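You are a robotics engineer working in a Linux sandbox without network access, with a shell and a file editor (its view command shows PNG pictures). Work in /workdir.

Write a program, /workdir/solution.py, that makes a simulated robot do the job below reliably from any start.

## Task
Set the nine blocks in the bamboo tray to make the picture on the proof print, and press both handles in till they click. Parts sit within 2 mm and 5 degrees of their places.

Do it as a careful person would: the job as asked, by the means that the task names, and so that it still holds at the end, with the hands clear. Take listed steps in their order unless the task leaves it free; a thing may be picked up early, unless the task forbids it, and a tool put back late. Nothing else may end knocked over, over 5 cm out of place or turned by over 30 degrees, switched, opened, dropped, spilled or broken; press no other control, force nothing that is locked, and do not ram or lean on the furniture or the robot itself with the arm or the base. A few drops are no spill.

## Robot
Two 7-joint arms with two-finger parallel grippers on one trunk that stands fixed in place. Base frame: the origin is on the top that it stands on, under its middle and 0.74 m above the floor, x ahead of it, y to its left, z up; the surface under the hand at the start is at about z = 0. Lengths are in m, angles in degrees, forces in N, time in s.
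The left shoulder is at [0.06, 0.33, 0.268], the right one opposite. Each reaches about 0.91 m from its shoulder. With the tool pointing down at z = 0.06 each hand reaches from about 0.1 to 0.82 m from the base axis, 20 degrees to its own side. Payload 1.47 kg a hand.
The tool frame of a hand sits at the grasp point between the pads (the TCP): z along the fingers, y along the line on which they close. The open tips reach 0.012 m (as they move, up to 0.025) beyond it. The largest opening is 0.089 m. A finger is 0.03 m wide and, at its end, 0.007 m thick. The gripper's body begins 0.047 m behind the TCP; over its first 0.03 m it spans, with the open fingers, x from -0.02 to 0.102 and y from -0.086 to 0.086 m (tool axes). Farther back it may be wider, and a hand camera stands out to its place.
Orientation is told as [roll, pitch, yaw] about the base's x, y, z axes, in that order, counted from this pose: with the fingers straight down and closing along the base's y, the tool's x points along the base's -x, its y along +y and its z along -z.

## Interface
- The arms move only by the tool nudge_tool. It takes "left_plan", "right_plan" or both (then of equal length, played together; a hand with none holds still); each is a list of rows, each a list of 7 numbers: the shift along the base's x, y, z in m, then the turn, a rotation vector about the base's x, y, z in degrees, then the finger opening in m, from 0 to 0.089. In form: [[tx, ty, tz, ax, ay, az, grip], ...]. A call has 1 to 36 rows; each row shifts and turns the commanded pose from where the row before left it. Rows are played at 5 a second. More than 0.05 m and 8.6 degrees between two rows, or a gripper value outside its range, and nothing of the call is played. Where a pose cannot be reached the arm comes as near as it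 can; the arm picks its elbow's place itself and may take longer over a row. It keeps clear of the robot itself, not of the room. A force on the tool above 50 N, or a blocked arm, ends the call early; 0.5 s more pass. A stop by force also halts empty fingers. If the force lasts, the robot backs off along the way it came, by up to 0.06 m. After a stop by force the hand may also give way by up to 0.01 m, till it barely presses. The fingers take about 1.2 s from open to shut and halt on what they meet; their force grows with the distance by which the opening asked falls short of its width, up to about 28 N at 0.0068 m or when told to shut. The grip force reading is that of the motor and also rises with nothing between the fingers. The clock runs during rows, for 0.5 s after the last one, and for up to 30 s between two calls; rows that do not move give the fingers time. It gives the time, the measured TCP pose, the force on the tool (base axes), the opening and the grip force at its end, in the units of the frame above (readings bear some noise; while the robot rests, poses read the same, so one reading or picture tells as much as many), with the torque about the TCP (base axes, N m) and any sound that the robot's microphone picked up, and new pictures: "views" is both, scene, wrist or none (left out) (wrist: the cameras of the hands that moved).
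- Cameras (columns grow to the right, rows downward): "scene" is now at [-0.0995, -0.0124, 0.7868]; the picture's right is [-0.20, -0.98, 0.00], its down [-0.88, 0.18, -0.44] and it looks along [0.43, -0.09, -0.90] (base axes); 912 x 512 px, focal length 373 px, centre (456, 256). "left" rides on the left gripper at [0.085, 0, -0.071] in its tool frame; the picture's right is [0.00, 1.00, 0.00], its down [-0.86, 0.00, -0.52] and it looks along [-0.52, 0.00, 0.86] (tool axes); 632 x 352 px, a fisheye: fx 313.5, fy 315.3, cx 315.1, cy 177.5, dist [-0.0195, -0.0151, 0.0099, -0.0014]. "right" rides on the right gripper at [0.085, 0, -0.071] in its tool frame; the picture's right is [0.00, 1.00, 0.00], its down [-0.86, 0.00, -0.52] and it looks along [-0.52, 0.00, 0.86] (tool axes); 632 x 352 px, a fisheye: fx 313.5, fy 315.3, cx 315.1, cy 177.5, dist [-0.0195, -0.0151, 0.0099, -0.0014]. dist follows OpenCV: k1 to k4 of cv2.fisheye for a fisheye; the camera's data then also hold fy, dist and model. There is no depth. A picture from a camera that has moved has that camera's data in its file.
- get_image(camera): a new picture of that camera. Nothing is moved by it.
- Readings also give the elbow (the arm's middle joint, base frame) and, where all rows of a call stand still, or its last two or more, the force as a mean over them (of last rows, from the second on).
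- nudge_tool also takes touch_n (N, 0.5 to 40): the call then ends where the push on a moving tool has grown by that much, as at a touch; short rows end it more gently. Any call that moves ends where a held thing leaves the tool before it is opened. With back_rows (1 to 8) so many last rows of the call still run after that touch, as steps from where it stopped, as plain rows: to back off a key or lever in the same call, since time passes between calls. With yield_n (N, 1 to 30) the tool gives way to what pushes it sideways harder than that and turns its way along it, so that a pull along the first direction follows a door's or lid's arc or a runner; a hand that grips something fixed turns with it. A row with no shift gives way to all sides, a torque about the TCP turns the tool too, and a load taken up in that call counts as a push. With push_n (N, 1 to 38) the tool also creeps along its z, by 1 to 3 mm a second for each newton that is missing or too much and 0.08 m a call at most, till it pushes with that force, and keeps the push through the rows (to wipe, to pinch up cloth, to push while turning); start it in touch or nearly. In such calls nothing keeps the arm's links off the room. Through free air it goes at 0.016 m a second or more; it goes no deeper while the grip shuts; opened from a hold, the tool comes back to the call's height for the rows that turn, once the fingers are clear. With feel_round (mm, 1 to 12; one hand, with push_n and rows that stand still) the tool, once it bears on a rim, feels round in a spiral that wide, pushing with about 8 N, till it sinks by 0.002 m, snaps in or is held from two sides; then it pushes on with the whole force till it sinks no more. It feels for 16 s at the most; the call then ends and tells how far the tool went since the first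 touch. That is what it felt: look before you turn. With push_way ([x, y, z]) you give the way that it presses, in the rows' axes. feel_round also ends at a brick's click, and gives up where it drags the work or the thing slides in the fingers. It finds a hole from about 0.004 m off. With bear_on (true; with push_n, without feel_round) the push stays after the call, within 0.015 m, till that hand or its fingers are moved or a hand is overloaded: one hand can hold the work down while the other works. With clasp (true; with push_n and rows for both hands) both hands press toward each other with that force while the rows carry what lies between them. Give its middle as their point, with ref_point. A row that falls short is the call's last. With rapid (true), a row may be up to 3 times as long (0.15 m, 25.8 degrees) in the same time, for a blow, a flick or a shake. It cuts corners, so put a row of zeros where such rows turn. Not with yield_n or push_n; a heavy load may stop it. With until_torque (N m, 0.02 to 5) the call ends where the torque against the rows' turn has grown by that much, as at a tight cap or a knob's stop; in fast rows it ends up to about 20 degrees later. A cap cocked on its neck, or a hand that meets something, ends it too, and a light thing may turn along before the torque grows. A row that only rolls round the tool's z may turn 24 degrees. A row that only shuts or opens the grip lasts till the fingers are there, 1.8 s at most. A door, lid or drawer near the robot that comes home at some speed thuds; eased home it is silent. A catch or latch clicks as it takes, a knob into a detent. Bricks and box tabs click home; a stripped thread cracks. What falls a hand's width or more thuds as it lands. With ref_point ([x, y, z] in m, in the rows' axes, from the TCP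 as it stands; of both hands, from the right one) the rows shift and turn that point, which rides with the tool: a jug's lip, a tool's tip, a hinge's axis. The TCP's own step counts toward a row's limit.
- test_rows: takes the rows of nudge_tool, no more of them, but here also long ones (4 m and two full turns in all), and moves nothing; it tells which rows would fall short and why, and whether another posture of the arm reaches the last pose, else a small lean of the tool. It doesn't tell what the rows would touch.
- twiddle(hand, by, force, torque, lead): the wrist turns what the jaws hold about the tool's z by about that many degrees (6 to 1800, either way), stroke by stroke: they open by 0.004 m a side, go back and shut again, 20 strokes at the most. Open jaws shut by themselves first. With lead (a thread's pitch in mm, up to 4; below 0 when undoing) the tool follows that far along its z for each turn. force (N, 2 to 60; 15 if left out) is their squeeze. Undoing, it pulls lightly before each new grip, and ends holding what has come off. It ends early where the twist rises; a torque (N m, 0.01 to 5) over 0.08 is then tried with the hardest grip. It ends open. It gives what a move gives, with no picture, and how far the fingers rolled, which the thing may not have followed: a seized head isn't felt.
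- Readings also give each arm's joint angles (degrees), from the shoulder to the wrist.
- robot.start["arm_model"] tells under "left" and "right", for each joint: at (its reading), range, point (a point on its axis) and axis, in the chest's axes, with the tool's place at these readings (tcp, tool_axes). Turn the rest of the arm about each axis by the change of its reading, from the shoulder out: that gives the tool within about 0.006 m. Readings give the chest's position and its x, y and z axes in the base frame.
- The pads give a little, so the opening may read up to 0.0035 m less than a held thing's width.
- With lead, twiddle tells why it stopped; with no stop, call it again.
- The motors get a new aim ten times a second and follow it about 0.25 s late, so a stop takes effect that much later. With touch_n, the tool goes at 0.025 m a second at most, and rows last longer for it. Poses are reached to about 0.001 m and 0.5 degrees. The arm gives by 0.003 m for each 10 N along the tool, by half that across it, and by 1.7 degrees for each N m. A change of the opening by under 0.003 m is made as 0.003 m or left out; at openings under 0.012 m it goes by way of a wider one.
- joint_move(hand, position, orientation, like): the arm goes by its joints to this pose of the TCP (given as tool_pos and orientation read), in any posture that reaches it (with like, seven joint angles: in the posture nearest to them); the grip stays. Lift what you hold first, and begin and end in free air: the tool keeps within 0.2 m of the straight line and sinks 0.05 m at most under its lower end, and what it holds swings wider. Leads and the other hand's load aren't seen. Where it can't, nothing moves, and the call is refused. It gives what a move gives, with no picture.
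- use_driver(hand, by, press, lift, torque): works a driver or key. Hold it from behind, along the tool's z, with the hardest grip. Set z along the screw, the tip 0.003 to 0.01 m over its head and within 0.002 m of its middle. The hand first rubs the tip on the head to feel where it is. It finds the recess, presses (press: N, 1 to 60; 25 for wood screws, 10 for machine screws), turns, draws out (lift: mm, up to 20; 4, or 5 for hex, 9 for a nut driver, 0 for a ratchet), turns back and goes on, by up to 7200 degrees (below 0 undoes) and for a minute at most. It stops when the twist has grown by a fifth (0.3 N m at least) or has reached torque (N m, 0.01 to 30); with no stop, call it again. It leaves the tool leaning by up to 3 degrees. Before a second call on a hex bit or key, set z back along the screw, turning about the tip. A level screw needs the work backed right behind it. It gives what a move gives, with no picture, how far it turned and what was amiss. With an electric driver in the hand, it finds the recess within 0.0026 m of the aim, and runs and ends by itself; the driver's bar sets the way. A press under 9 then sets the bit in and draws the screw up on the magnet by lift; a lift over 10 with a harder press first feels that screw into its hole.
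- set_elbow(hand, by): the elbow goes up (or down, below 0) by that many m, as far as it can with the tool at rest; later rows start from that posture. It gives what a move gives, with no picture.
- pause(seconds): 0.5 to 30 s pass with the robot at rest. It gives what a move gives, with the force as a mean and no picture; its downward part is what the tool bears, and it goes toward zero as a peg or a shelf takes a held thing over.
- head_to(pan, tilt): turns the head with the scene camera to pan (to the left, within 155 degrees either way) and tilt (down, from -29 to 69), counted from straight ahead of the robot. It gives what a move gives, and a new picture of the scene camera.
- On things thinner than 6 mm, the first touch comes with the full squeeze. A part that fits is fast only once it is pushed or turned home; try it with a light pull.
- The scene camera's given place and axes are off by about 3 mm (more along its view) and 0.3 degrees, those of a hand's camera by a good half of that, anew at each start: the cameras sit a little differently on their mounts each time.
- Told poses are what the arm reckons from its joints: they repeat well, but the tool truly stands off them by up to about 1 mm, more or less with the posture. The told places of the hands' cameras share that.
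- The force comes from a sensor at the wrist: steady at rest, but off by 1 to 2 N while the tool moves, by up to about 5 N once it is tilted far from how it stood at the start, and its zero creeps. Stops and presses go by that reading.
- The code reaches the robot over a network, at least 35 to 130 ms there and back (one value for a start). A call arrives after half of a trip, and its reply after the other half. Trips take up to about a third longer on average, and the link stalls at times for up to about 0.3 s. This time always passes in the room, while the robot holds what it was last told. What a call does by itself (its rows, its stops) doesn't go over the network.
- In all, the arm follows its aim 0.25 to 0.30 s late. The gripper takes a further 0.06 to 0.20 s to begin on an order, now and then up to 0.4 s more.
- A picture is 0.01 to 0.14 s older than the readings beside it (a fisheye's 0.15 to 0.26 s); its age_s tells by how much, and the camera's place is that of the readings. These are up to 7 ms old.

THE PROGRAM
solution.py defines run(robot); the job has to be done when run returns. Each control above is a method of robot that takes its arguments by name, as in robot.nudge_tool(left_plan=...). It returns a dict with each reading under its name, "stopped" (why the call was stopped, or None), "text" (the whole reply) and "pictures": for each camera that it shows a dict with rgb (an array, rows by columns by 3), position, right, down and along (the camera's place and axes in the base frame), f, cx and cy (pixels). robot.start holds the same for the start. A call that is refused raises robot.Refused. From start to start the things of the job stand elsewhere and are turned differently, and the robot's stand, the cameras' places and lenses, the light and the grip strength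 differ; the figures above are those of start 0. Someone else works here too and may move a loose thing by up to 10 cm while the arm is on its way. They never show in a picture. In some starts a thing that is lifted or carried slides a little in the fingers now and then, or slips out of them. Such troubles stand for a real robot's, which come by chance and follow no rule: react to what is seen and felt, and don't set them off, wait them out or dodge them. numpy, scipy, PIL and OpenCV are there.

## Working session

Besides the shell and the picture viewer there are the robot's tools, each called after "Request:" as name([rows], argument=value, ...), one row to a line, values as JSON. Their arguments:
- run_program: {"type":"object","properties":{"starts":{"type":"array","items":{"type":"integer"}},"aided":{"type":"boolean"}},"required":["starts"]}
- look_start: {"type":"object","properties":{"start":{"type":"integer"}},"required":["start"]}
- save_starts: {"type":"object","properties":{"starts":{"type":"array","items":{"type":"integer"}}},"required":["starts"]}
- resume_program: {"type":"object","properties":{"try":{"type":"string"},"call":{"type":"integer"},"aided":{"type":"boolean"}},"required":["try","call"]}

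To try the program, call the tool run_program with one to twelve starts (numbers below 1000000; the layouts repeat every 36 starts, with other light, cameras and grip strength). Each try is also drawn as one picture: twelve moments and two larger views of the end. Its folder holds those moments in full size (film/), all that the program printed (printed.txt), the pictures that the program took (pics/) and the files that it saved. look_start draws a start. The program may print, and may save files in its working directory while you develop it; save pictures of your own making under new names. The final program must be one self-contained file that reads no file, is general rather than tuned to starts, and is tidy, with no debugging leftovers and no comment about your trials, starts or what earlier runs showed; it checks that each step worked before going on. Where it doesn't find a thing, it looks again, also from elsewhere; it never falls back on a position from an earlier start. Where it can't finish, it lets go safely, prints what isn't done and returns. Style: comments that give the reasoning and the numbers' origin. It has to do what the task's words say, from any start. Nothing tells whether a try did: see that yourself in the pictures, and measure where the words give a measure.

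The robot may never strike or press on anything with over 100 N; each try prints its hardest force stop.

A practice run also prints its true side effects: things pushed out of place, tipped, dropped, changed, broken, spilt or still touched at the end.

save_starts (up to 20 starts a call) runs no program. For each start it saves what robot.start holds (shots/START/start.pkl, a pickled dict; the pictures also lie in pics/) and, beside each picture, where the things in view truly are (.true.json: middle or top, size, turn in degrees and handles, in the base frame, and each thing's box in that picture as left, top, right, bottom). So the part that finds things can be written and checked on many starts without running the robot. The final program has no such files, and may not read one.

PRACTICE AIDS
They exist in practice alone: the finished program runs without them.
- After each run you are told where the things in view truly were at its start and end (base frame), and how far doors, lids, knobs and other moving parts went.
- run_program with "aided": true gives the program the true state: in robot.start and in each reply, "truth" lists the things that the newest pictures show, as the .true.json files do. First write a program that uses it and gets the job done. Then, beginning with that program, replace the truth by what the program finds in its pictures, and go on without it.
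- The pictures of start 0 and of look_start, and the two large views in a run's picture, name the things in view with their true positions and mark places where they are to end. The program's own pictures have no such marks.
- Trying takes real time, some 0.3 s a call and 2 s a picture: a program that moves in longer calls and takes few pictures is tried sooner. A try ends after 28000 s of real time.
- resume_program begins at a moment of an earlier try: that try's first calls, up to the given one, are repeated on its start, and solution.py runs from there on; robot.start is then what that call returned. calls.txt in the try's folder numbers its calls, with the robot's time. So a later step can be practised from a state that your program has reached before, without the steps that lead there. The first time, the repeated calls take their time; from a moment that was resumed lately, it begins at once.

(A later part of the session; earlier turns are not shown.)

Request:
run_program(starts=[221,222,223,224,225,226,227,228,229,230,231,232])

```text
start 221: the program ran to its end; ended at 967 s after 624 calls; force stops 0; side effects: none; picture: runs/064_start221/film.png
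truly, at the start (base frame, m): bamboo tray middle [0.315, -0.2, 0.019], turned -90.0 degrees; blue picture block middle [0.187, -0.389, 0.017], turned -148.0 degrees; white picture block middle [0.325, 0.042, 0.017], turned 77.0 degrees; yellow picture block middle [0.452, -0.023, 0.013], turned -12.0 degrees; green picture block middle [0.378, -0.599, 0.006], turned 89.0 degrees; red picture block middle [0.419, 0.049, 0.017], turned -73.0 degrees; orange picture block middle [0.223, 0.069, 0.017], turned 158.0 degrees; teal picture block middle [0.459, -0.346, 0.012], turned -10.0 degrees; purple picture block middle [0.112, -0.049, 0.006], turned -26.0 degrees; pink picture block middle [0.287, 0.16, 0.014], turned -68.0 degrees; tray handle middle [0.405, -0.496, 0.018], turned -6.0 degrees; tray handle middle [0.263, -0.599, 0.007], turned -31.0 degrees; picture work board middle [0.31, -0.2, 0.011], turned -90.0 degrees; proof print middle [0.61, -0.256, 0.133], turned -96.0 degrees
truly, at the end (base frame, m): bamboo tray middle [0.315, -0.2, 0.019], turned -90.0 degrees; blue picture block middle [0.375, -0.14, 0.029], turned -90.0 degrees; white picture block middle [0.375, -0.2, 0.029], turned -90.0 degrees; yellow picture block middle [0.375, -0.26, 0.029], turned -90.0 degrees; green picture block middle [0.315, -0.14, 0.029], turned -89.0 degrees; red picture block middle [0.315, -0.2, 0.029], turned -89.0 degrees; orange picture block middle [0.315, -0.26, 0.029], turned -90.0 degrees; teal picture block middle [0.255, -0.14, 0.029], turned -90.0 degrees; purple picture block middle [0.255, -0.2, 0.029], turned -90.0 degrees; pink picture block middle [0.256, -0.26, 0.029], turned -89.0 degrees; tray handle middle [0.315, -0.308, 0.041], turned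 -90.0 degrees; tray handle middle [0.315, -0.092, 0.041], turned -90.0 degrees; white printed t-shirt middle [0.236, 0.466, 0.024], its own corners (two of the hem, then the upper outer ends) [[0.229, 0.495, 0.001], [0.217, 0.473, 0.001], [0.259, 0.416, 0.001], [0.156, 0.482, 0.007]], the middle of its top edge [0.297, 0.466, 0.01], 23% lying open; picture work board middle [0.31, -0.2, 0.011], turned -90.0 degrees
Done: the nine blocks make the picture, and both handles have clicked home.

start 222: the program ran to its end; ended at 977 s after 656 calls; force stops 0; side effects: none; picture: runs/064_start222/film.png
truly, at the start (base frame, m): bamboo tray middle [0.315, -0.2, 0.019], turned -90.0 degrees; blue picture block middle [0.186, -0.407, 0.017], turned -177.0 degrees; white picture block middle [0.202, 0.105, 0.017], turned 0.0 degrees; yellow picture block middle [0.554, 0.065, 0.006], turned 112.0 degrees; green picture block middle [0.109, -0.582, 0.006], turned 144.0 degrees; red picture block middle [0.461, -0.022, 0.006], turned -179.0 degrees; orange picture block middle [0.349, 0.076, 0.017], turned -50.0 degrees; teal picture block middle [0.407, -0.523, 0.017], turned -72.0 degrees; purple picture block middle [0.28, 0.096, 0.017], turned -88.0 degrees; pink picture block middle [0.271, 0.171, 0.012], turned -5.0 degrees; tray handle middle [0.21, -0.491, 0.018], turned -26.0 degrees; tray handle middle [0.332, -0.594, 0.014], turned -136.0 degrees; proof print middle [0.606, -0.163, 0.133], turned -93.0 degrees; picture work board middle [0.31, -0.2, 0.011], turned -90.0 degrees; white printed t-shirt middle [0.236, 0.466, 0.024], its own corners (two of the hem, then the upper outer ends) [[0.229, 0.495, 0.001], [0.217, 0.473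, 0.001], [0.259, 0.416, 0.001], [0.156, 0.482, 0.007]], the middle of its top edge [0.297, 0.466, 0.01], 23% lying open
truly, at the end (base frame, m): bamboo tray middle [0.315, -0.2, 0.019], turned -90.0 degrees; blue picture block middle [0.375, -0.141, 0.029], turned -90.0 degrees; white picture block middle [0.374, -0.199, 0.029], turned -90.0 degrees; yellow picture block middle [0.375, -0.26, 0.029], turned -90.0 degrees; green picture block middle [0.315, -0.139, 0.029], turned -90.0 degrees; red picture block middle [0.315, -0.2, 0.029], turned -90.0 degrees; orange picture block middle [0.315, -0.26, 0.029], turned -90.0 degrees; teal picture block middle [0.255, -0.14, 0.029], turned -90.0 degrees; purple picture block middle [0.254, -0.2, 0.029], turned -90.0 degrees; pink picture block middle [0.255, -0.26, 0.029], turned -90.0 degrees; tray handle middle [0.315, -0.308, 0.041], turned 90.0 degrees; tray handle middle [0.315, -0.092, 0.041], turned -90.0 degrees; white printed t-shirt middle [0.236, 0.466, 0.024], its own corners (two of the hem, then the upper outer ends) [[0.229, 0.495, 0.001], [0.217, 0.473, 0.001], [0.259, 0.416, 0.001], [0.156, 0.482, 0.007]], the middle of its top edge [0.297, 0.466, 0.01], 23% lying open; picture work board middle [0.31, -0.2, 0.011], turned -90.0 degrees
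Done: the nine blocks make the picture, and both handles have clicked home.

start 223: the program ran to its end; ended at 931 s after 613 calls; force stops 0; side effects: none; picture: runs/064_start223/film.png
truly, at the start (base frame, m): bamboo tray middle [0.326, -0.027, 0.019], turned -90.0 degrees; blue picture block middle [0.332, -0.391, 0.013], turned 171.0 degrees; white picture block middle [0.255, 0.321, 0.017], turned -48.0 degrees; yellow picture block middle [0.43, 0.199, 0.017], turned -119.0 degrees; green picture block middle [0.188, -0.294, 0.015], turned 15.0 degrees; red picture block middle [0.353, 0.313, 0.017], turned 145.0 degrees; orange picture block middle [0.216, 0.232, 0.017], turned 76.0 degrees; teal picture block middle [0.434, -0.195, 0.017], turned -162.0 degrees; purple picture block middle [0.088, 0.147, 0.006], turned -13.0 degrees; pink picture block middle [0.334, 0.198, 0.017], turned 144.0 degrees; tray handle middle [0.147, -0.162, 0.007], turned 4.0 degrees; tray handle middle [0.403, -0.299, 0.018], turned -177.0 degrees; proof print middle [0.59, 0.017, 0.133], turned -87.0 degrees; picture work board middle [0.321, -0.027, 0.011], turned -90.0 degrees
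truly, at the end (base frame, m): bamboo tray middle [0.326, -0.027, 0.019], turned -90.0 degrees; blue picture block middle [0.386, 0.033, 0.029], turned -90.0 degrees; white picture block middle [0.386, -0.027, 0.029], turned -90.0 degrees; yellow picture block middle [0.386, -0.087, 0.029], turned -90.0 degrees; green picture block middle [0.326, 0.034, 0.029], turned -90.0 degrees; red picture block middle [0.326, -0.027, 0.029], turned -90.0 degrees; orange picture block middle [0.326, -0.087, 0.029], turned -90.0 degrees; teal picture block middle [0.266, 0.033, 0.029], turned -90.0 degrees; purple picture block middle [0.266, -0.027, 0.029], turned -90.0 degrees; pink picture block middle [0.266, -0.087, 0.029], turned -90.0 degrees; tray handle middle [0.326, 0.081, 0.041], turned -90.0 degrees; tray handle middle [0.326, -0.135, 0.041], turned 90.0 degrees
Done: the nine blocks make the picture, and both handles have clicked home.

start 224: the program ran to its end; ended at 1033 s after 688 calls; force stops 0; side effects: none; picture: runs/064_start224/film.png
truly, at the start (base frame, m): bamboo tray middle [0.315, -0.15, 0.019], turned -90.0 degrees; blue picture block middle [0.387, -0.35, 0.017], turned -162.0 degrees; white picture block middle [0.518, 0.121, 0.006], turned 51.0 degrees; yellow picture block middle [0.39, 0.092, 0.017], turned -108.0 degrees; green picture block middle [0.183, -0.398, 0.017], turned -141.0 degrees; red picture block middle [0.168, 0.048, 0.013], turned 73.0 degrees; orange picture block middle [0.264, 0.14, 0.017], turned 29.0 degrees; teal picture block middle [0.257, -0.528, 0.012], turned 157.0 degrees; purple picture block middle [0.463, -0.03, 0.006], turned 171.0 degrees; pink picture block middle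 [0.09, -0.225, 0.006], turned -162.0 degrees; tray handle middle [0.458, -0.306, 0.014], turned -13.0 degrees; tray handle middle [0.388, -0.467, 0.018], turned -33.0 degrees; picture work board middle [0.31, -0.15, 0.011], turned -90.0 degrees; proof print middle [0.62, -0.165, 0.133], turned -88.0 degrees
truly, at the end (base frame, m): bamboo tray middle [0.315, -0.15, 0.019], turned -90.0 degrees; blue picture block middle [0.375, -0.089, 0.029], turned -90.0 degrees; white picture block middle [0.375, -0.15, 0.029], turned -90.0 degrees; yellow picture block middle [0.375, -0.211, 0.029], turned -90.0 degrees; green picture block middle [0.315, -0.09, 0.029], turned -90.0 degrees; red picture block middle [0.315, -0.149, 0.029], turned -90.0 degrees; orange picture block middle [0.315, -0.21, 0.029], turned -90.0 degrees; teal picture block middle [0.255, -0.09, 0.029], turned -90.0 degrees; purple picture block middle [0.255, -0.15, 0.029], turned -90.0 degrees; pink picture block middle [0.255, -0.21, 0.029], turned -91.0 degrees; tray handle middle [0.315, -0.258, 0.041], turned -90.0 degrees; tray handle middle [0.315, -0.042, 0.041], turned -90.0 degrees; white printed t-shirt middle [0.236, 0.516, 0.024], its own corners (two of the hem, then the upper outer ends) [[0.229, 0.545, 0.001], [0.217, 0.523, 0.001], [0.259, 0.466, 0.001], [0.156, 0.532, 0.007]], the middle of its top edge [0.297, 0.516, 0.01], 23% lying open; picture work board middle [0.31, -0.15, 0.011], turned -90.0 degrees
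Done: the nine blocks make the picture, and both handles have clicked home.

start 225: the program ran to its end; ended at 1073 s after 669 calls; force stops 0; side effects: none; picture: runs/064_start225/film.png
truly, at the start (base frame, m): bamboo tray middle [0.309, -0.076, 0.018], turned -2.0 degrees; blue picture block middle [0.132, -0.12, 0.016], turned -34.0 degrees; white picture block middle [0.191, 0.285, 0.017], turned 80.0 degrees; yellow picture block middle [0.409, 0.088, 0.012], turned -107.0 degrees; green picture block middle [0.117, -0.232, 0.012], turned 103.0 degrees; red picture block middle [0.23, 0.131, 0.017], turned 104.0 degrees; orange picture block middle [0.46, 0.237, 0.006], turned -152.0 degrees; teal picture block middle [0.403, -0.257, 0.012], turned -7.0 degrees; purple picture block middle [0.023, 0.112, 0.006], turned -46.0 degrees; pink picture block middle [0.269, 0.293, 0.017], turned 109.0 degrees; tray handle middle [0.172, -0.363, 0.018], turned 171.0 degrees; tray handle middle [0.351, -0.388, 0.018], turned -152.0 degrees; proof print middle [0.559, -0.079, 0.133], turned -91.0 degrees; picture work board middle [0.26, -0.048, 0.011], turned -90.0 degrees
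truly, at the end (base frame, m): bamboo tray middle [0.309, -0.076, 0.018], turned -2.0 degrees; blue picture block middle [0.251, -0.014, 0.029], turned -2.0 degrees; white picture block middle [0.311, -0.016, 0.028], turned -2.0 degrees; yellow picture block middle [0.371, -0.018, 0.027], turned -1.0 degrees; green picture block middle [0.249, -0.074, 0.029], turned 0.0 degrees; red picture block middle [0.309, -0.075, 0.028], turned -1.0 degrees; orange picture block middle [0.37, -0.077, 0.027], turned -1.0 degrees; teal picture block middle [0.247, -0.135, 0.029], turned -2.0 degrees; purple picture block middle [0.308, -0.136, 0.028], turned -2.0 degrees; pink picture block middle [0.368, -0.137, 0.027], turned -1.0 degrees; tray handle middle [0.417, -0.079, 0.039], turned -2.0 degrees; tray handle middle [0.202, -0.073, 0.041], turned 179.0 degrees
Done: the nine blocks make the picture, and both handles have clicked home.

start 226: the program ran to its end; ended at 1255 s after 746 calls; force stops 0; side effects: none; picture: runs/064_start226/film.png
truly, at the start (base frame, m): bamboo tray middle [0.346, -0.037, 0.019], turned -90.0 degrees; blue picture block middle [0.447, -0.223, 0.017], turned 175.0 degrees; white picture block middle [0.339, 0.26, 0.017], turned 111.0 degrees; yellow picture block middle [0.416, 0.184, 0.017], turned 104.0 degrees; green picture block middle [0.259, -0.318, 0.017], turned -96.0 degrees; red picture block middle [0.446, 0.306, 0.017], turned 18.0 degrees; orange picture block middle [0.051, 0.162, 0.006], turned -77.0 degrees; teal picture block middle [0.194, -0.186, 0.012], turned 68.0 degrees; purple picture block middle [0.152, 0.211, 0.006], turned 142.0 degrees; pink picture block middle [0.341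, 0.168, 0.017], turned -172.0 degrees; tray handle middle [0.203, -0.311, 0.013], turned -180.0 degrees; tray handle middle [0.307, -0.437, 0.007], turned -42.0 degrees; proof print middle [0.594, 0.021, 0.133], turned -95.0 degrees; picture work board middle [0.341, -0.037, 0.011], turned -90.0 degrees
truly, at the end (base frame, m): bamboo tray middle [0.347, -0.037, 0.019], turned -90.0 degrees; blue picture block middle [0.407, 0.023, 0.029], turned -90.0 degrees; white picture block middle [0.407, -0.037, 0.029], turned -90.0 degrees; yellow picture block middle [0.407, -0.097, 0.029], turned -89.0 degrees; green picture block middle [0.346, 0.023, 0.029], turned -90.0 degrees; red picture block middle [0.347, -0.037, 0.029], turned -90.0 degrees; orange picture block middle [0.346, -0.097, 0.029], turned -89.0 degrees; teal picture block middle [0.286, 0.023, 0.029], turned -90.0 degrees; purple picture block middle [0.286, -0.037, 0.029], turned -90.0 degrees; pink picture block middle [0.286, -0.097, 0.029], turned -90.0 degrees; tray handle middle [0.347, -0.145, 0.041], turned 90.0 degrees; tray handle middle [0.346, 0.071, 0.041], turned -90.0 degrees
Done: the nine blocks make the picture, and both handles have clicked home.

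start 227: the program ran to its end; ended at 989 s after 639 calls; force stops 0; side effects: none; picture: runs/064_start227/film.png
truly, at the start (base frame, m): bamboo tray middle [0.302, -0.001, 0.019], turned 93.0 degrees; blue picture block middle [0.118, -0.18, 0.006], turned -77.0 degrees; yellow picture block middle [0.39, 0.185, 0.017], turned -87.0 degrees; green picture block middle [0.416, -0.295, 0.017], turned -126.0 degrees; red picture block middle [0.456, 0.214, 0.012], turned -176.0 degrees; orange picture block middle [0.425, 0.286, 0.017], turned -83.0 degrees; teal picture block middle [0.333, -0.183, 0.017], turned 137.0 degrees; purple picture block middle [0.351, 0.356, 0.015], turned 2.0 degrees; pink picture block middle [0.219, 0.267, 0.017], turned -1.0 degrees; tray handle middle [0.472, -0.2, 0.007], turned -1.0 degrees; tray handle middle [0.222, -0.359, 0.016], turned -90.0 degrees; proof print middle [0.614, -0.021, 0.133], turned -93.0 degrees; picture work board middle [0.31, 0.0, 0.011], turned -90.0 degrees; white printed t-shirt middle [0.236, 0.666, 0.024], its own corners (two of the hem, then the upper outer ends) [[0.229, 0.695, 0.001], [0.217, 0.673, 0.001], [0.259, 0.616, 0.001], [0.155, 0.682, 0.007]], the middle of its top edge [0.297, 0.666, 0.01], 23% lying open
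truly, at the end (base frame, m): bamboo tray middle [0.302, -0.001, 0.019], turned 93.0 degrees; blue picture block middle [0.358, 0.063, 0.029], turned -87.0 degrees; white picture block middle [0.362, 0.002, 0.029], turned -86.0 degrees; yellow picture block middle [0.365, -0.058, 0.029], turned -87.0 degrees; green picture block middle [0.299, 0.06, 0.029], turned -87.0 degrees; red picture block middle [0.302, -0.001, 0.029], turned -86.0 degrees; orange picture block middle [0.305, -0.061, 0.029], turned -87.0 degrees; teal picture block middle [0.238, 0.055, 0.029], turned -86.0 degrees; purple picture block middle [0.242, -0.004, 0.029], turned -87.0 degrees; pink picture block middle [0.246, -0.064, 0.029], turned -87.0 degrees; tray handle middle [0.296, 0.107, 0.041], turned -87.0 degrees; tray handle middle [0.308, -0.109, 0.041], turned 93.0 degrees
Done: the nine blocks make the picture, and both handles have clicked home.

start 228: the program ran to its end; ended at 962 s after 631 calls; force stops 0; side effects: none; picture: runs/064_start228/film.png
truly, at the start (base frame, m): bamboo tray middle [0.315, -0.1, 0.019], turned -90.0 degrees; blue picture block middle [0.356, -0.285, 0.017], turned 147.0 degrees; white picture block middle [0.475, 0.122, 0.006], turned 160.0 degrees; yellow picture block middle [0.379, 0.279, 0.012], turned -143.0 degrees; green picture block middle [0.19, -0.345, 0.017], turned 26.0 degrees; red picture block middle [0.283, 0.156, 0.017], turned 178.0 degrees; orange picture block middle [0.107, 0.077, 0.006], turned 16.0 degrees; teal picture block middle [0.146, -0.2, 0.006], turned -45.0 degrees; purple picture block middle [0.213, 0.102, 0.017], turned 133.0 degrees; pink picture block middle [0.372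, 0.12, 0.017], turned -164.0 degrees; tray handle middle [0.447, -0.296, 0.015], turned -27.0 degrees; tray handle middle [0.243, -0.47, 0.014], turned -63.0 degrees; picture work board middle [0.31, -0.1, 0.011], turned -90.0 degrees; proof print middle [0.608, -0.135, 0.133], turned -91.0 degrees
truly, at the end (base frame, m): bamboo tray middle [0.314, -0.099, 0.019], turned -90.0 degrees; blue picture block middle [0.375, -0.039, 0.029], turned -90.0 degrees; white picture block middle [0.374, -0.1, 0.029], turned -90.0 degrees; yellow picture block middle [0.375, -0.16, 0.029], turned -90.0 degrees; green picture block middle [0.314, -0.039, 0.029], turned -90.0 degrees; red picture block middle [0.314, -0.099, 0.029], turned -90.0 degrees; orange picture block middle [0.314, -0.16, 0.029], turned -90.0 degrees; teal picture block middle [0.255, -0.039, 0.029], turned -90.0 degrees; purple picture block middle [0.254, -0.099, 0.029], turned -89.0 degrees; pink picture block middle [0.254, -0.159, 0.029], turned -90.0 degrees; tray handle middle [0.314, -0.207, 0.041], turned -90.0 degrees; tray handle middle [0.315, 0.009, 0.041], turned -90.0 degrees; white printed t-shirt middle [0.236, 0.565, 0.024], its own corners (two of the hem, then the upper outer ends) [[0.229, 0.595, 0.001], [0.217, 0.573, 0.001], [0.26, 0.516, 0.001], [0.156, 0.581, 0.007]], the middle of its top edge [0.297, 0.566, 0.01], 23% lying open
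Done: the nine blocks make the picture, and both handles have clicked home.

start 229: the program ran to its end; ended at 861 s after 577 calls; force stops 0; side effects: none; picture: runs/064_start229/film.png
truly, at the start (base frame, m): bamboo tray middle [0.315, 0.1, 0.019], turned -90.0 degrees; blue picture block middle [0.371, -0.062, 0.017], turned 173.0 degrees; white picture block middle [0.174, 0.393, 0.014], turned 10.0 degrees; yellow picture block middle [0.359, 0.464, 0.013], turned -72.0 degrees; green picture block middle [0.13, -0.134, 0.006], turned -177.0 degrees; red picture block middle [0.482, 0.409, 0.006], turned -124.0 degrees; orange picture block middle [0.113, 0.02, 0.006], turned -152.0 degrees; teal picture block middle [0.24, -0.104, 0.017], turned 82.0 degrees; purple picture block middle [0.457, 0.278, 0.012], turned -162.0 degrees; pink picture block middle [0.214, 0.323, 0.017], turned -4.0 degrees; tray handle middle [0.423, -0.178, 0.018], turned -3.0 degrees; tray handle middle [0.326, -0.251, 0.028], turned -77.0 degrees; proof print middle [0.612, 0.083, 0.133], turned -90.0 degrees; picture work board middle [0.31, 0.1, 0.011], turned -90.0 degrees; white printed t-shirt middle [0.236, 0.765, 0.024], its own corners (two of the hem, then the upper outer ends) [[0.229, 0.795, 0.001], [0.217, 0.773, 0.001], [0.26, 0.716, 0.001], [0.156, 0.781, 0.007]], the middle of its top edge [0.297, 0.766, 0.01], 23% lying open
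truly, at the end (base frame, m): bamboo tray middle [0.315, 0.1, 0.019], turned -90.0 degrees; blue picture block middle [0.375, 0.16, 0.029], turned -90.0 degrees; white picture block middle [0.375, 0.1, 0.029], turned -90.0 degrees; yellow picture block middle [0.376, 0.04, 0.029], turned -90.0 degrees; green picture block middle [0.315, 0.16, 0.029], turned -90.0 degrees; red picture block middle [0.315, 0.1, 0.029], turned -90.0 degrees; orange picture block middle [0.316, 0.04, 0.029], turned -90.0 degrees; teal picture block middle [0.254, 0.16, 0.029], turned -90.0 degrees; purple picture block middle [0.256, 0.1, 0.029], turned -90.0 degrees; pink picture block middle [0.255, 0.04, 0.029], turned -89.0 degrees; tray handle middle [0.315, 0.208, 0.041], turned -90.0 degrees; tray handle middle [0.315, -0.008, 0.041], turned -90.0 degrees
Done: the nine blocks make the picture, and both handles have clicked home.

start 230: the program ran to its end; ended at 928 s after 627 calls; force stops 0; side effects: none; picture: runs/064_start230/film.png
truly, at the start (base frame, m): bamboo tray middle [0.315, 0.0, 0.019], turned -90.0 degrees; blue picture block middle [0.342, -0.198, 0.017], turned -180.0 degrees; white picture block middle [0.44, 0.338, 0.016], turned -133.0 degrees; yellow picture block middle [0.386, 0.243, 0.017], turned -108.0 degrees; green picture block middle [0.132, -0.219, 0.006], turned -34.0 degrees; red picture block middle [0.278, 0.332, 0.017], turned 177.0 degrees; orange picture block middle [0.529, 0.164, 0.006], turned 53.0 degrees; teal picture block middle [0.22, -0.36, 0.014], turned -84.0 degrees; purple picture block middle [0.342, 0.356, 0.015], turned 97.0 degrees; pink picture block middle [0.263, 0.258, 0.017],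 turned -53.0 degrees; tray handle middle [0.139, -0.113, 0.013], turned -146.0 degrees; tray handle middle [0.39, -0.383, 0.013], turned -90.0 degrees; proof print middle [0.593, -0.049, 0.133], turned -80.0 degrees; picture work board middle [0.31, 0.0, 0.011], turned -90.0 degrees
truly, at the end (base frame, m): bamboo tray middle [0.315, 0.0, 0.019], turned -90.0 degrees; blue picture block middle [0.375, 0.06, 0.029], turned -90.0 degrees; white picture block middle [0.375, 0.0, 0.029], turned -90.0 degrees; yellow picture block middle [0.376, -0.06, 0.029], turned -90.0 degrees; green picture block middle [0.314, 0.06, 0.029], turned -90.0 degrees; red picture block middle [0.315, 0.001, 0.029], turned -90.0 degrees; orange picture block middle [0.315, -0.06, 0.029], turned -90.0 degrees; teal picture block middle [0.256, 0.061, 0.029], turned -90.0 degrees; purple picture block middle [0.255, 0.0, 0.029], turned -90.0 degrees; pink picture block middle [0.255, -0.06, 0.029], turned -90.0 degrees; tray handle middle [0.315, -0.108, 0.041], turned 90.0 degrees; tray handle middle [0.315, 0.108, 0.041], turned -90.0 degrees
Done: the nine blocks make the picture, and both handles have clicked home.

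start 231: the program ran to its end; ended at 2166 s after 977 calls; force stops 0; side effects: none; picture: runs/064_start231/film.png
truly, at the start (base frame, m): bamboo tray middle [0.277, -0.026, 0.019], turned -1.0 degrees; blue picture block middle [0.431, -0.261, 0.006], turned 55.0 degrees; white picture block middle [0.232, 0.279, 0.017], turned -99.0 degrees; yellow picture block middle [0.477, 0.214, 0.006], turned 166.0 degrees; green picture block middle [0.161, -0.239, 0.017], turned 139.0 degrees; red picture block middle [0.388, 0.274, 0.017], turned 147.0 degrees; orange picture block middle [0.187, 0.187, 0.017], turned 41.0 degrees; teal picture block middle [0.286, -0.203, 0.017], turned 97.0 degrees; purple picture block middle [0.313, 0.283, 0.017], turned 167.0 degrees; pink picture block middle [0.349, 0.152, 0.017], turned 148.0 degrees; tray handle middle [0.288, -0.323, 0.035], turned 9.0 degrees; tray handle middle [0.156, -0.17, 0.018], turned 179.0 degrees; proof print middle [0.602, 0.001, 0.133], turned -87.0 degrees; picture work board middle [0.281, -0.042, 0.011], turned -95.0 degrees
truly, at the end (base frame, m): bamboo tray middle [0.277, -0.026, 0.019], turned -1.0 degrees; blue picture block middle [0.218, 0.035, 0.029], turned -1.0 degrees; white picture block middle [0.279, 0.034, 0.029], turned -2.0 degrees; yellow picture block middle [0.339, 0.032, 0.029], turned -1.0 degrees; green picture block middle [0.218, -0.025, 0.029], turned -1.0 degrees; red picture block middle [0.277, -0.026, 0.029], turned -1.0 degrees; orange picture block middle [0.337, -0.027, 0.029], turned -1.0 degrees; teal picture block middle [0.217, -0.085, 0.029], turned -1.0 degrees; purple picture block middle [0.276, -0.086, 0.029],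 turned -1.0 degrees; pink picture block middle [0.336, -0.087, 0.029], turned -1.0 degrees; tray handle middle [0.075, -0.02, 0.007], turned 171.0 degrees; tray handle middle [0.169, -0.024, 0.041], turned 179.0 degrees
Not done: three rounds of tries were not enough.
Not in place: handle 1

start 232: the program ran to its end; ended at 968 s after 662 calls; force stops 0; side effects: none; picture: runs/064_start232/film.png
truly, at the start (base frame, m): bamboo tray middle [0.34, -0.042, 0.019], turned -17.0 degrees; blue picture block middle [0.376, -0.445, 0.006], turned -131.0 degrees; white picture block middle [0.313, 0.232, 0.017], turned 4.0 degrees; yellow picture block middle [0.393, 0.285, 0.017], turned 84.0 degrees; green picture block middle [0.463, -0.319, 0.012], turned -41.0 degrees; red picture block middle [0.243, 0.133, 0.017], turned 171.0 degrees; orange picture block middle [0.458, 0.147, 0.011], turned 3.0 degrees; teal picture block middle [0.166, -0.239, 0.013], turned 30.0 degrees; purple picture block middle [0.449, 0.216, 0.013], turned -10.0 degrees; pink picture block middle [0.096, 0.135, 0.006], turned -160.0 degrees; tray handle middle [0.232, -0.274, 0.018], turned -61.0 degrees; tray handle middle [0.229, -0.432, 0.013], turned -90.0 degrees; picture work board middle [0.31, -0.05, 0.011], turned -90.0 degrees; proof print middle [0.616, -0.002, 0.133], turned -88.0 degrees; white printed t-shirt middle [0.236, 0.616, 0.024], its own corners (two of the hem, then the upper outer ends) [[0.229, 0.645, 0.001], [0.217, 0.623, 0.001], [0.259, 0.566, 0.001], [0.155, 0.632, 0.007]], the middle of its top edge [0.297, 0.616, 0.01], 23% lying open
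truly, at the end (base frame, m): bamboo tray middle [0.34, -0.042, 0.019], turned -17.0 degrees; blue picture block middle [0.3, 0.033, 0.029], turned -16.0 degrees; white picture block middle [0.357, 0.016, 0.029], turned -16.0 degrees; yellow picture block middle [0.414, -0.002, 0.029], turned -17.0 degrees; green picture block middle [0.283, -0.025, 0.029], turned -16.0 degrees; red picture block middle [0.341, -0.042, 0.029], turned -17.0 degrees; orange picture block middle [0.398, -0.059, 0.029], turned -16.0 degrees; teal picture block middle [0.266, -0.083, 0.029], turned -17.0 degrees; purple picture block middle [0.323, -0.099, 0.029], turned -17.0 degrees; pink picture block middle [0.38, -0.117, 0.029], turned -17.0 degrees; tray handle middle [0.444, -0.073, 0.041], turned 163.0 degrees; tray handle middle [0.237, -0.011, 0.041], turned 164.0 degrees
Done: the nine blocks make the picture, and both handles have clicked home.
```

```bash
cd /workdir && cmp solution.py final_ctx15a.py && echo same; sed -n 1,45p solution.py; echo ...; grep -n -i -E "truth|open\(|pickle|imwrite|\.save|debug|TODO|start [0-9]|earlier run|print\(" solution.py; python3 -m pyflakes solution.py 2>&1 | head
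```

```text
same
"""Set nine picture blocks in the bamboo tray as on the proof print, and click both handles home.

1. A hand camera reads the print. Its nine tiles are all that the program knows of the blocks'
   looks, so they tell both the pocket of each block and which way round it goes.
2. The hands look over the table. Every picture, then and later, is used to check all things that
   it should show and to search for those that are missing, by fitting their edges.
3. Each block is taken, sighted over its pocket together with the tray, and let down by touch.
   Then all nine are looked at and felt for their height.
4. Each handle is set in its holes and pressed till it clicks. One that lies on its side is first
   passed to the other hand, which takes it from its top. The blocks are then checked once more.

What has been moved, or has slipped out of the fingers, is searched for and taken anew; a block
that has come to rest on its face or on its edge is first laid face up. Lengths are in m and angles
in degrees. Poses are in the base frame unless something else is said.
"""
import collections
import contextlib
import copy
import functools
import itertools
import re

import cv2
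import numpy as np
from scipy.sparse.csgraph import dijkstra
from scipy.spatial.distance import cdist
from scipy.spatial.transform import Rotation

# ------------------------------------------------------------------------------------------
# The parts, in m, as measured in rectified close-up pictures
# ------------------------------------------------------------------------------------------
BLOCK = np.array([.023, .023, .006])     # half sizes; a block's frame is at its middle, with the
#                                          picture on +z, its right along +x and its top along +y
FACE = .0228                             # half width of that picture
TRAY = np.array([.124, .098, .008])      # half sizes; the tray's frame is on its top face
POCKET, PITCH, POCKET_DEPTH = .0236, .060, .004          # half width: 0.6 mm of play a side
HOLE_X, HOLE_Y, HOLE_R = .108, .040, .00425
BOARD = np.array([.350, .125, .0055])    # half sizes; the board's frame is on top of the holder,
HOLDER = np.array([.0445, .054, .005])   # a plate with four holes near the board's +x end
HOLDER_AT, HOLDER_HOLE_X = .290, .028
BOARD_TOP = 2 * BOARD[2]
HOLDER_TOP, TRAY_TOP = BOARD_TOP + 2 * HOLDER[2], BOARD_TOP + 2 * TRAY[2]
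# The print is a square card that leans back; its frame is at the middle of its picture.
TILE, CARD, CARD_ABOVE, PRINT_HEIGHT, PRINT_SLOPE = .082, .150, .011, .124, 60
# A handle's frame is at its middle, y along the bar, z up when it stands.
...
778:class Print(Thing):
1421:        self.print, self.tray, self.board = Print(), make_tray(), make_board()
1743:    def read_print(self):
2382:    def next_part(self, todo, failures):
2387:        ready = sorted((part for part in todo if not part.missing),
2392:            default=todo[0])
2396:        while todo := [part for part in parts if part.seat is None and failures[part] < TRIES]:
2400:            sought |= {part for part in todo if part not in sought and not self.find(part)}
2403:            part = self.next_part(todo, failures)
2441:        self.read_print()
2460:        print('Done: the nine blocks make the picture, and both handles have clicked home.')
2463:        print(f'Not done: {trouble}.')
2464:        print('Not in place:', '; '.join(blocks + job.left_over(job.handles)))
python3.13: No module named pyflakes
```

View /workdir/runs/064_start231/film.png

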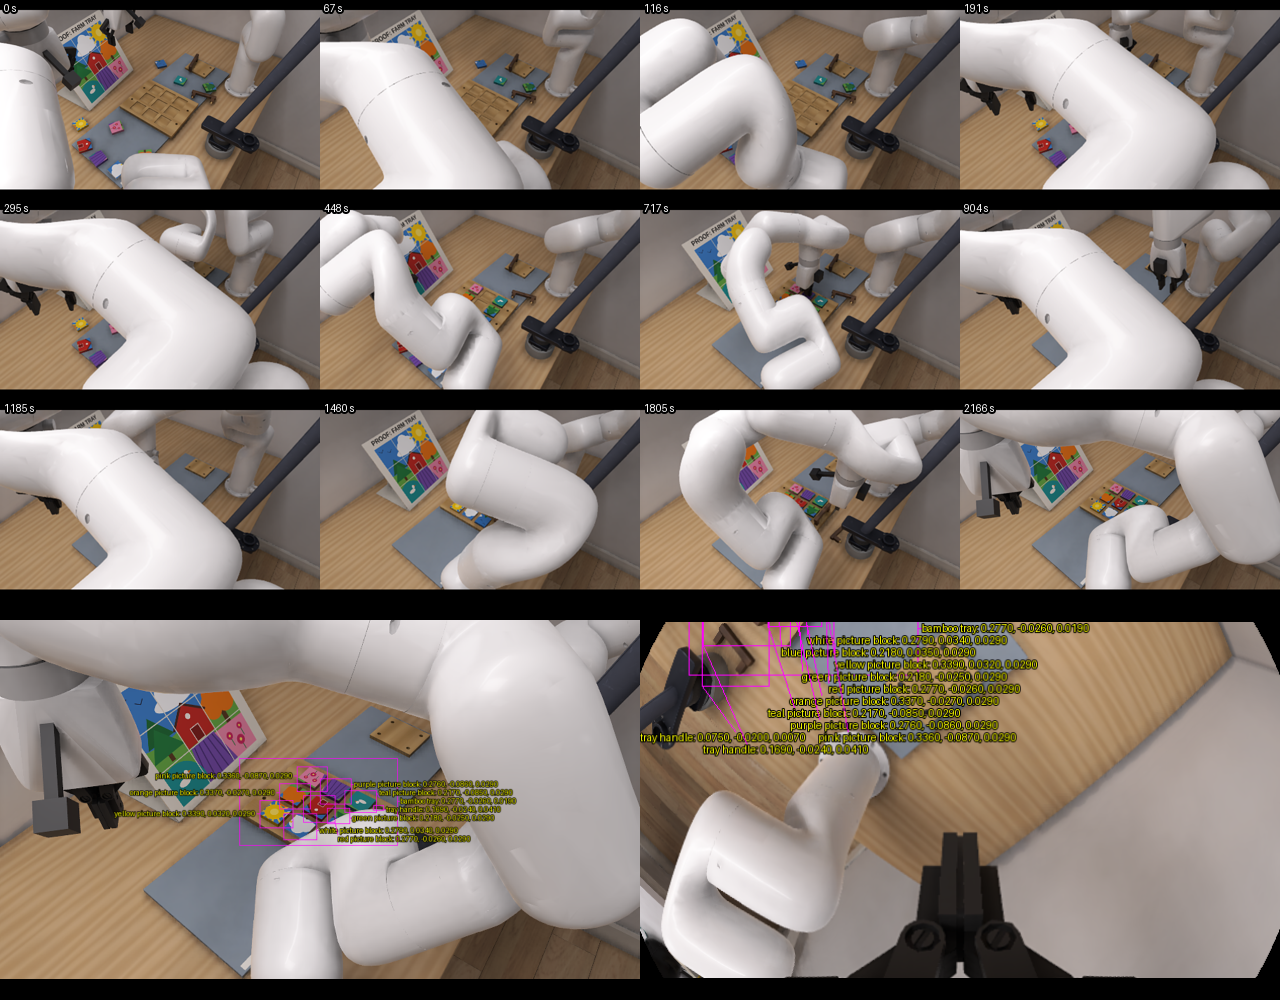

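```bash
cd /workdir && export OMP_NUM_THREADS=1 && cat t_path.py sheet.py; python3 t_path.py 064_start231 400 1000 | cut -c1-150 | head -130
```

```text
import sys
from replay import *
run=sys.argv[1]; lo,hi=int(sys.argv[2]),int(sys.argv[3])
for f in pics(run):
    n=int(os.path.basename(f).split('_')[0])
    if not lo<=n<=hi: continue
    p=json.load(open(f[:-3]+'json')); p['rgb']=np.zeros((4,4,3),np.uint8)
    T=View(p).pose@inv(MOUNT); tip=apply(T,.0535*Z)
    print('%d%s %d,%d,%d'%(n,os.path.basename(f).split('_')[1][0],*np.round(tip*100)),end=' | ')
import sys, cv2, numpy as np, glob
d, out, cols, scale = sys.argv[1], sys.argv[2], int(sys.argv[3]), float(sys.argv[4])
ims = []
for n in sys.argv[5:]:
    f = glob.glob(f'{d}/pics/{int(n):03d}_*.png')[0]
    im = cv2.resize(cv2.imread(f), None, fx=scale, fy=scale); cv2.putText(im, f.split('/')[-1], (5, 15), 0, .5, (0, 255, 255), 1); ims.append(im)
while len(ims) % cols: ims.append(0 * ims[0])
cv2.imwrite(out, np.vstack([np.hstack(ims[i:i + cols]) for i in range(0, len(ims), cols)]))
406l 28,-2,0 | 416l 28,-3,3 | 424l 23,28,5 | 427l 23,28,2 | 438l 28,3,6 | 445l 28,3,0 | 454l 28,4,3 | 462l 32,28,5 | 465l 31,28,2 | 475l 28,-9,6 | 482
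```

```bash
cd /workdir && export OMP_NUM_THREADS=1 && python3 t_path.py 064_start231 480 1000; echo; awk '$1>=560 && $1<=790{printf "%s:%d%s ", $1, $2, substr($4,1,1)}' runs/064_start231/calls.txt | cut -c1-2400
```

```text
482l 27,-9,0 | 490l 28,-9,0 | 497l 28,-9,0 | 506l 28,-9,3 | 510l 30,-4,14 | 567r 29,-30,6 | 570r 29,-30,4 | 579r 17,0,9 | 584r 16,0,17 | 589r 18,-18,6 | 592r 18,-18,1 | 606l 32,-6,14 | 618l 17,-4,9 | 628r 20,0,8 | 630l 17,-4,2 | 655r 11,1,17 | 659r 10,-5,17 | 663r 9,1,17 | 668r 10,-4,17 | 671r 10,-1,17 | 675r 7,1,17 | 679r 6,-5,17 | 685r 6,-5,17 | 690r 25,-5,14 | 693r 19,1,14 | 744r 28,-2,15 | 796r 9,2,17 | 800r 10,-4,17 | 804r 7,-6,17 | 809r 6,1,17 | 816l 10,1,17 | 822l 5,-5,17 | 825l 11,-2,17 | 828l 5,-4,17 | 832l 9,-5,17 | 835l 25,-5,14 | 839l 27,3,15 | 888l 31,-3,14 | 941l 5,4,16 | 945l 9,2,17 | 948l 3,5,15 | 955l 10,-5,17 | 958l 6,-6,17 | 962l 11,-4,17 | 969r 5,-4,17 | 975r 7,1,17 | 979r 10,0,17 | 986r 6,-7,16 | 990r 28,-7,14 | 993r 36,-9,14 | 
560:811j 561:813j 562:815j 563:816j 564:818j 565:819p 566:819g 567:822n 568:823n 569:823n 570:824n 571:826n 572:828j 573:830j 574:832j 575:833p 576:833g 577:834p 578:834g 579:835n 580:836n 581:837n 582:838n 583:841n 584:842n 585:844n 586:845n 587:846n 588:849n 589:850n 590:850n 591:851n 592:852n 593:853n 594:854n 595:861j 596:863j 597:864j 598:866j 599:868j 600:871j 601:872p 602:872g 603:903j 604:904p 605:904g 606:937j 607:939j 608:940p 609:941g 610:973j 611:975j 612:976p 613:976g 614:1008j 615:1009p 616:1009g 617:1042j 618:1043p 619:1043g 620:1049j 621:1052j 622:1053p 623:1053g 624:1085j 625:1087j 626:1089j 627:1092j 628:1093p 629:1093g 630:1124j 631:1125j 632:1126p 633:1126g 634:1129n 635:1130p 636:1130g 637:1136j 638:1137j 639:1138n 640:1141n 641:1144n 642:1146n 643:1147j 644:1148n 645:1150n 646:1153n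 647:1155n 648:1156j 649:1157n 650:1159n 651:1162n 652:1164n 653:1166j 654:1167n 655:1169n 656:1172n 657:1174n 658:1175n 659:1176n 660:1178n 661:1181n 662:1183n 663:1184j 664:1185n 665:1187n 666:1190n 667:1192n 668:1193j 669:1194j 670:1195n 671:1198n 672:1200n 673:1202n 674:1204j 675:1204n 676:1207n 677:1210n 678:1211n 679:1213j 680:1213n 681:1216n 682:1218n 683:1220n 684:1222j 685:1223p 686:1223g 687:1227j 688:1228n 689:1230n 690:1233n 691:1235n 692:1236j 693:1237n 694:1239n 695:1242n 696:1244n 697:1245n 698:1246n 699:1248n 700:1251n 701:1253n 702:1255j 703:1255n 704:1258n 705:1261n 706:1262n 707:1264j 708:1264n 709:1267n 710:1270n 711:1272n 712:1273j 713:1274n 714:1276n 715:1279n 716:1281n 717:1282j 718:1283j 719:1284n 720:1286n 721:1289n 722:1291n 723:1292j 724:1293n 725:1295n 726:1298n 727:1300n 728:1301j 729:1302n 730:1304n 731:1307n 732:1309n 733:1315j 734:1318j 735:1319p 736:1319g 737:1350j 738:1352j 739:1353p 740:1353g 741:1385j 742:1386p 743:1386g 744:1415j 745:1417j 746:1420j 747:1421p 748:1421g 749:1424j 750:1426j 751:1428j 752:1431j 753:1433j 754:1435p 755:1435g 756:1459j 757:1462j 758:1464j 759:1465p 760:1465g 761:1491j 762:1492p 763:1492g 764:1517j 765:1518p 766:1518g 767:1546j 768:1547p 769:1547g 770:1578j 771:1579p 772:1579g 773:1582j 774:1584j 775:1585p 776:1585g 777:1591j 778:1592n 779:1594n 780:1597n 781:1599n 782:1600n 783:1601n 784:1603n 785:1606n 786:1608n 787:1609j 788:1610n 789:1613n 790:1615n 
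```

```bash
cd /workdir && python3 sheet.py runs/064_start231 s.png 3 .66 570 579 584 589 655 659 668 671 800
```

```text
(no output)
```

View /workdir/s.png

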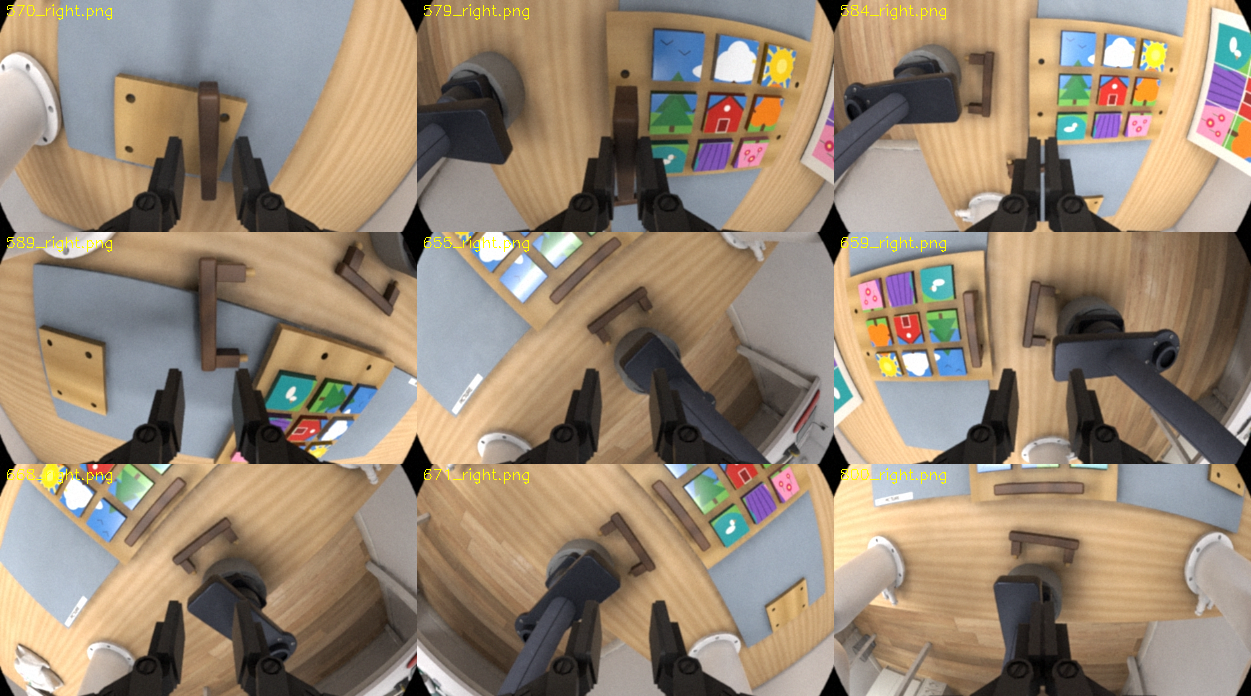

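```bash
cd /workdir && export OMP_NUM_THREADS=1 && grep -n "MAST" -B2 -A6 src/p1_geometry.py src/p3_motion.py | grep -v "^--" | cut -d- -f3- | head -40; grep -n "ARM_GAP =\|FINGER_GAP =\|CRUISE =" src/*.py; grep -n "def hand_balls" -B22 -A14 src/p3_motion.py | cut -d- -f2-; grep -n "def postures" -A32 src/p3_motion.py | cut -d- -f2-
```

```text
                        [[.093, 0, -.081, .021]]])
# The mast between the arms: a foot, a bracket that juts forward and a pole that leans back.

              np.vstack([ball_row((0, 0, 0), (0, 0, .035), .053, 3),
                         ball_row((0, 0, .1), (-.16, 0, .72), .024, 26),
                         ball_row((-.15, 0, .72), (-.12, 0, .85), .085, 3)]))


def tip_reach(width):
src/p3_motion.py:5:CRUISE = .085                # the lowest point of hand and load at the ends of a long move
src/p3_motion.py:6:ARM_GAP, FINGER_GAP = .010, .0015      # kept round the ball outlines, and at the tips in a grasp
        self.width = reply[self.side + '_grip_width']
        self.force = np.array(reply[self.side + '_ft_force'])
        if self.load:
            self.load.pose = self.tool @ self.load.in_hand

    def unload(self):
        part, self.load = self.load, None
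        part.in_hand, part.blur = None, np.inf
        return part

    def spread_postures(self, low, high, count):
        """Postures to route through, with the hand pointing about down over a stretch of table:
        the work area, or the gap between the mast and the arm's own column."""
        rng, found = np.random.default_rng(0), []
        while len(found) < count:
            place = rng.uniform((*low, .12), (*high, rng.choice((.16, .42)))) * (1, self.outward, 1)
            q = self.solve(varied(flat(*place, rng.uniform(0, 360)) @ pose(R=DOWN),
                                  np.r_[0, 0, 0, rng.normal(0, .15, 3)]), 12)
            q = q[self.slack(q) > 10]
            found += list(rng.permutation(q)[:2])
        return np.array(found)

69:    def hand_balls(self, width=None):
        """Gripper and load in the tool's frame; with a width, the bare gripper at that opening."""
        balls = [BODY_BALLS, finger_balls(self.width if width is None else width)]
        if self.load and width is None:
            balls.append(moved_balls(self.load.in_hand, self.load.outline))
        return np.vstack(balls)

    def solids(self, spare=0.):
        """The whole arm as an obstacle, its links made thicker by spare."""
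        links, hand = self.arm_balls(self.q)[0][0] + (0, 0, 0, spare), self.hand_balls()
        return Solids(moved_boxes(self.tool, finger_boxes(self.width)),
                      np.vstack([links, moved_balls(self.tool, hand[hand[:, 3] > 0])]))

    def own_gap(self, links, hand):
        """Distance of the wrist and the hand from this arm's own column and upper arm."""
102:    def postures(self, T, solids, hand):
        """The postures that reach T with the links clear, and how awkward each one is."""
        q = self.solve(T, 4)
        q = q[self.slack(q) > 5]
        if not len(q):
            return q, np.zeros(0)
        hands = np.broadcast_to(moved_balls(T, hand), (len(q), *hand.shape))
        gap = self.link_gaps(self.arm_balls(q)[0], hands, solids).min(1)
        # The controller shifts the elbow a little during rows: so room to spare counts, and
        # so does distance from the joint limits, a stretched elbow and a straight wrist.
        room = np.min([self.slack(q), q[:, 3] - 20, np.abs(q[:, 5]) - 10], 0)
        cost = 3 * np.maximum(25 - room, 0) + 2000 * np.maximum(.05 - gap, 0) + self.strain(q)
        return q[gap > ARM_GAP], cost[gap > ARM_GAP]

    def approach(self, poses, solids, hand):
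        """Like postures, for the first pose, if the arm can go on from it to the others."""
        q, cost = self.postures(poses[-1], solids, hand)
        for T in poses[-2::-1]:
            if not len(q):
                break
            before, own = self.postures(T, solids, hand)
            jump = cdist(before, q, 'chebyshev')
            onward = np.where(jump < 25, cost, np.inf).min(1, initial=np.inf)
            q, cost = before[onward < np.inf], np.maximum(own, onward)[onward < np.inf]
        return q, cost

    def effort(self, q, cost):
        """The cost of the best of some postures, with the way there."""
        return np.min(cost + ways(self.q, q, self.load), initial=np.inf)

    def room_and_fall(self, q, solids):
        """For each posture: the room that is left over each of the gaps to be kept, and how far
        a load would fall. Behind the robot's feet it would miss the table."""
```

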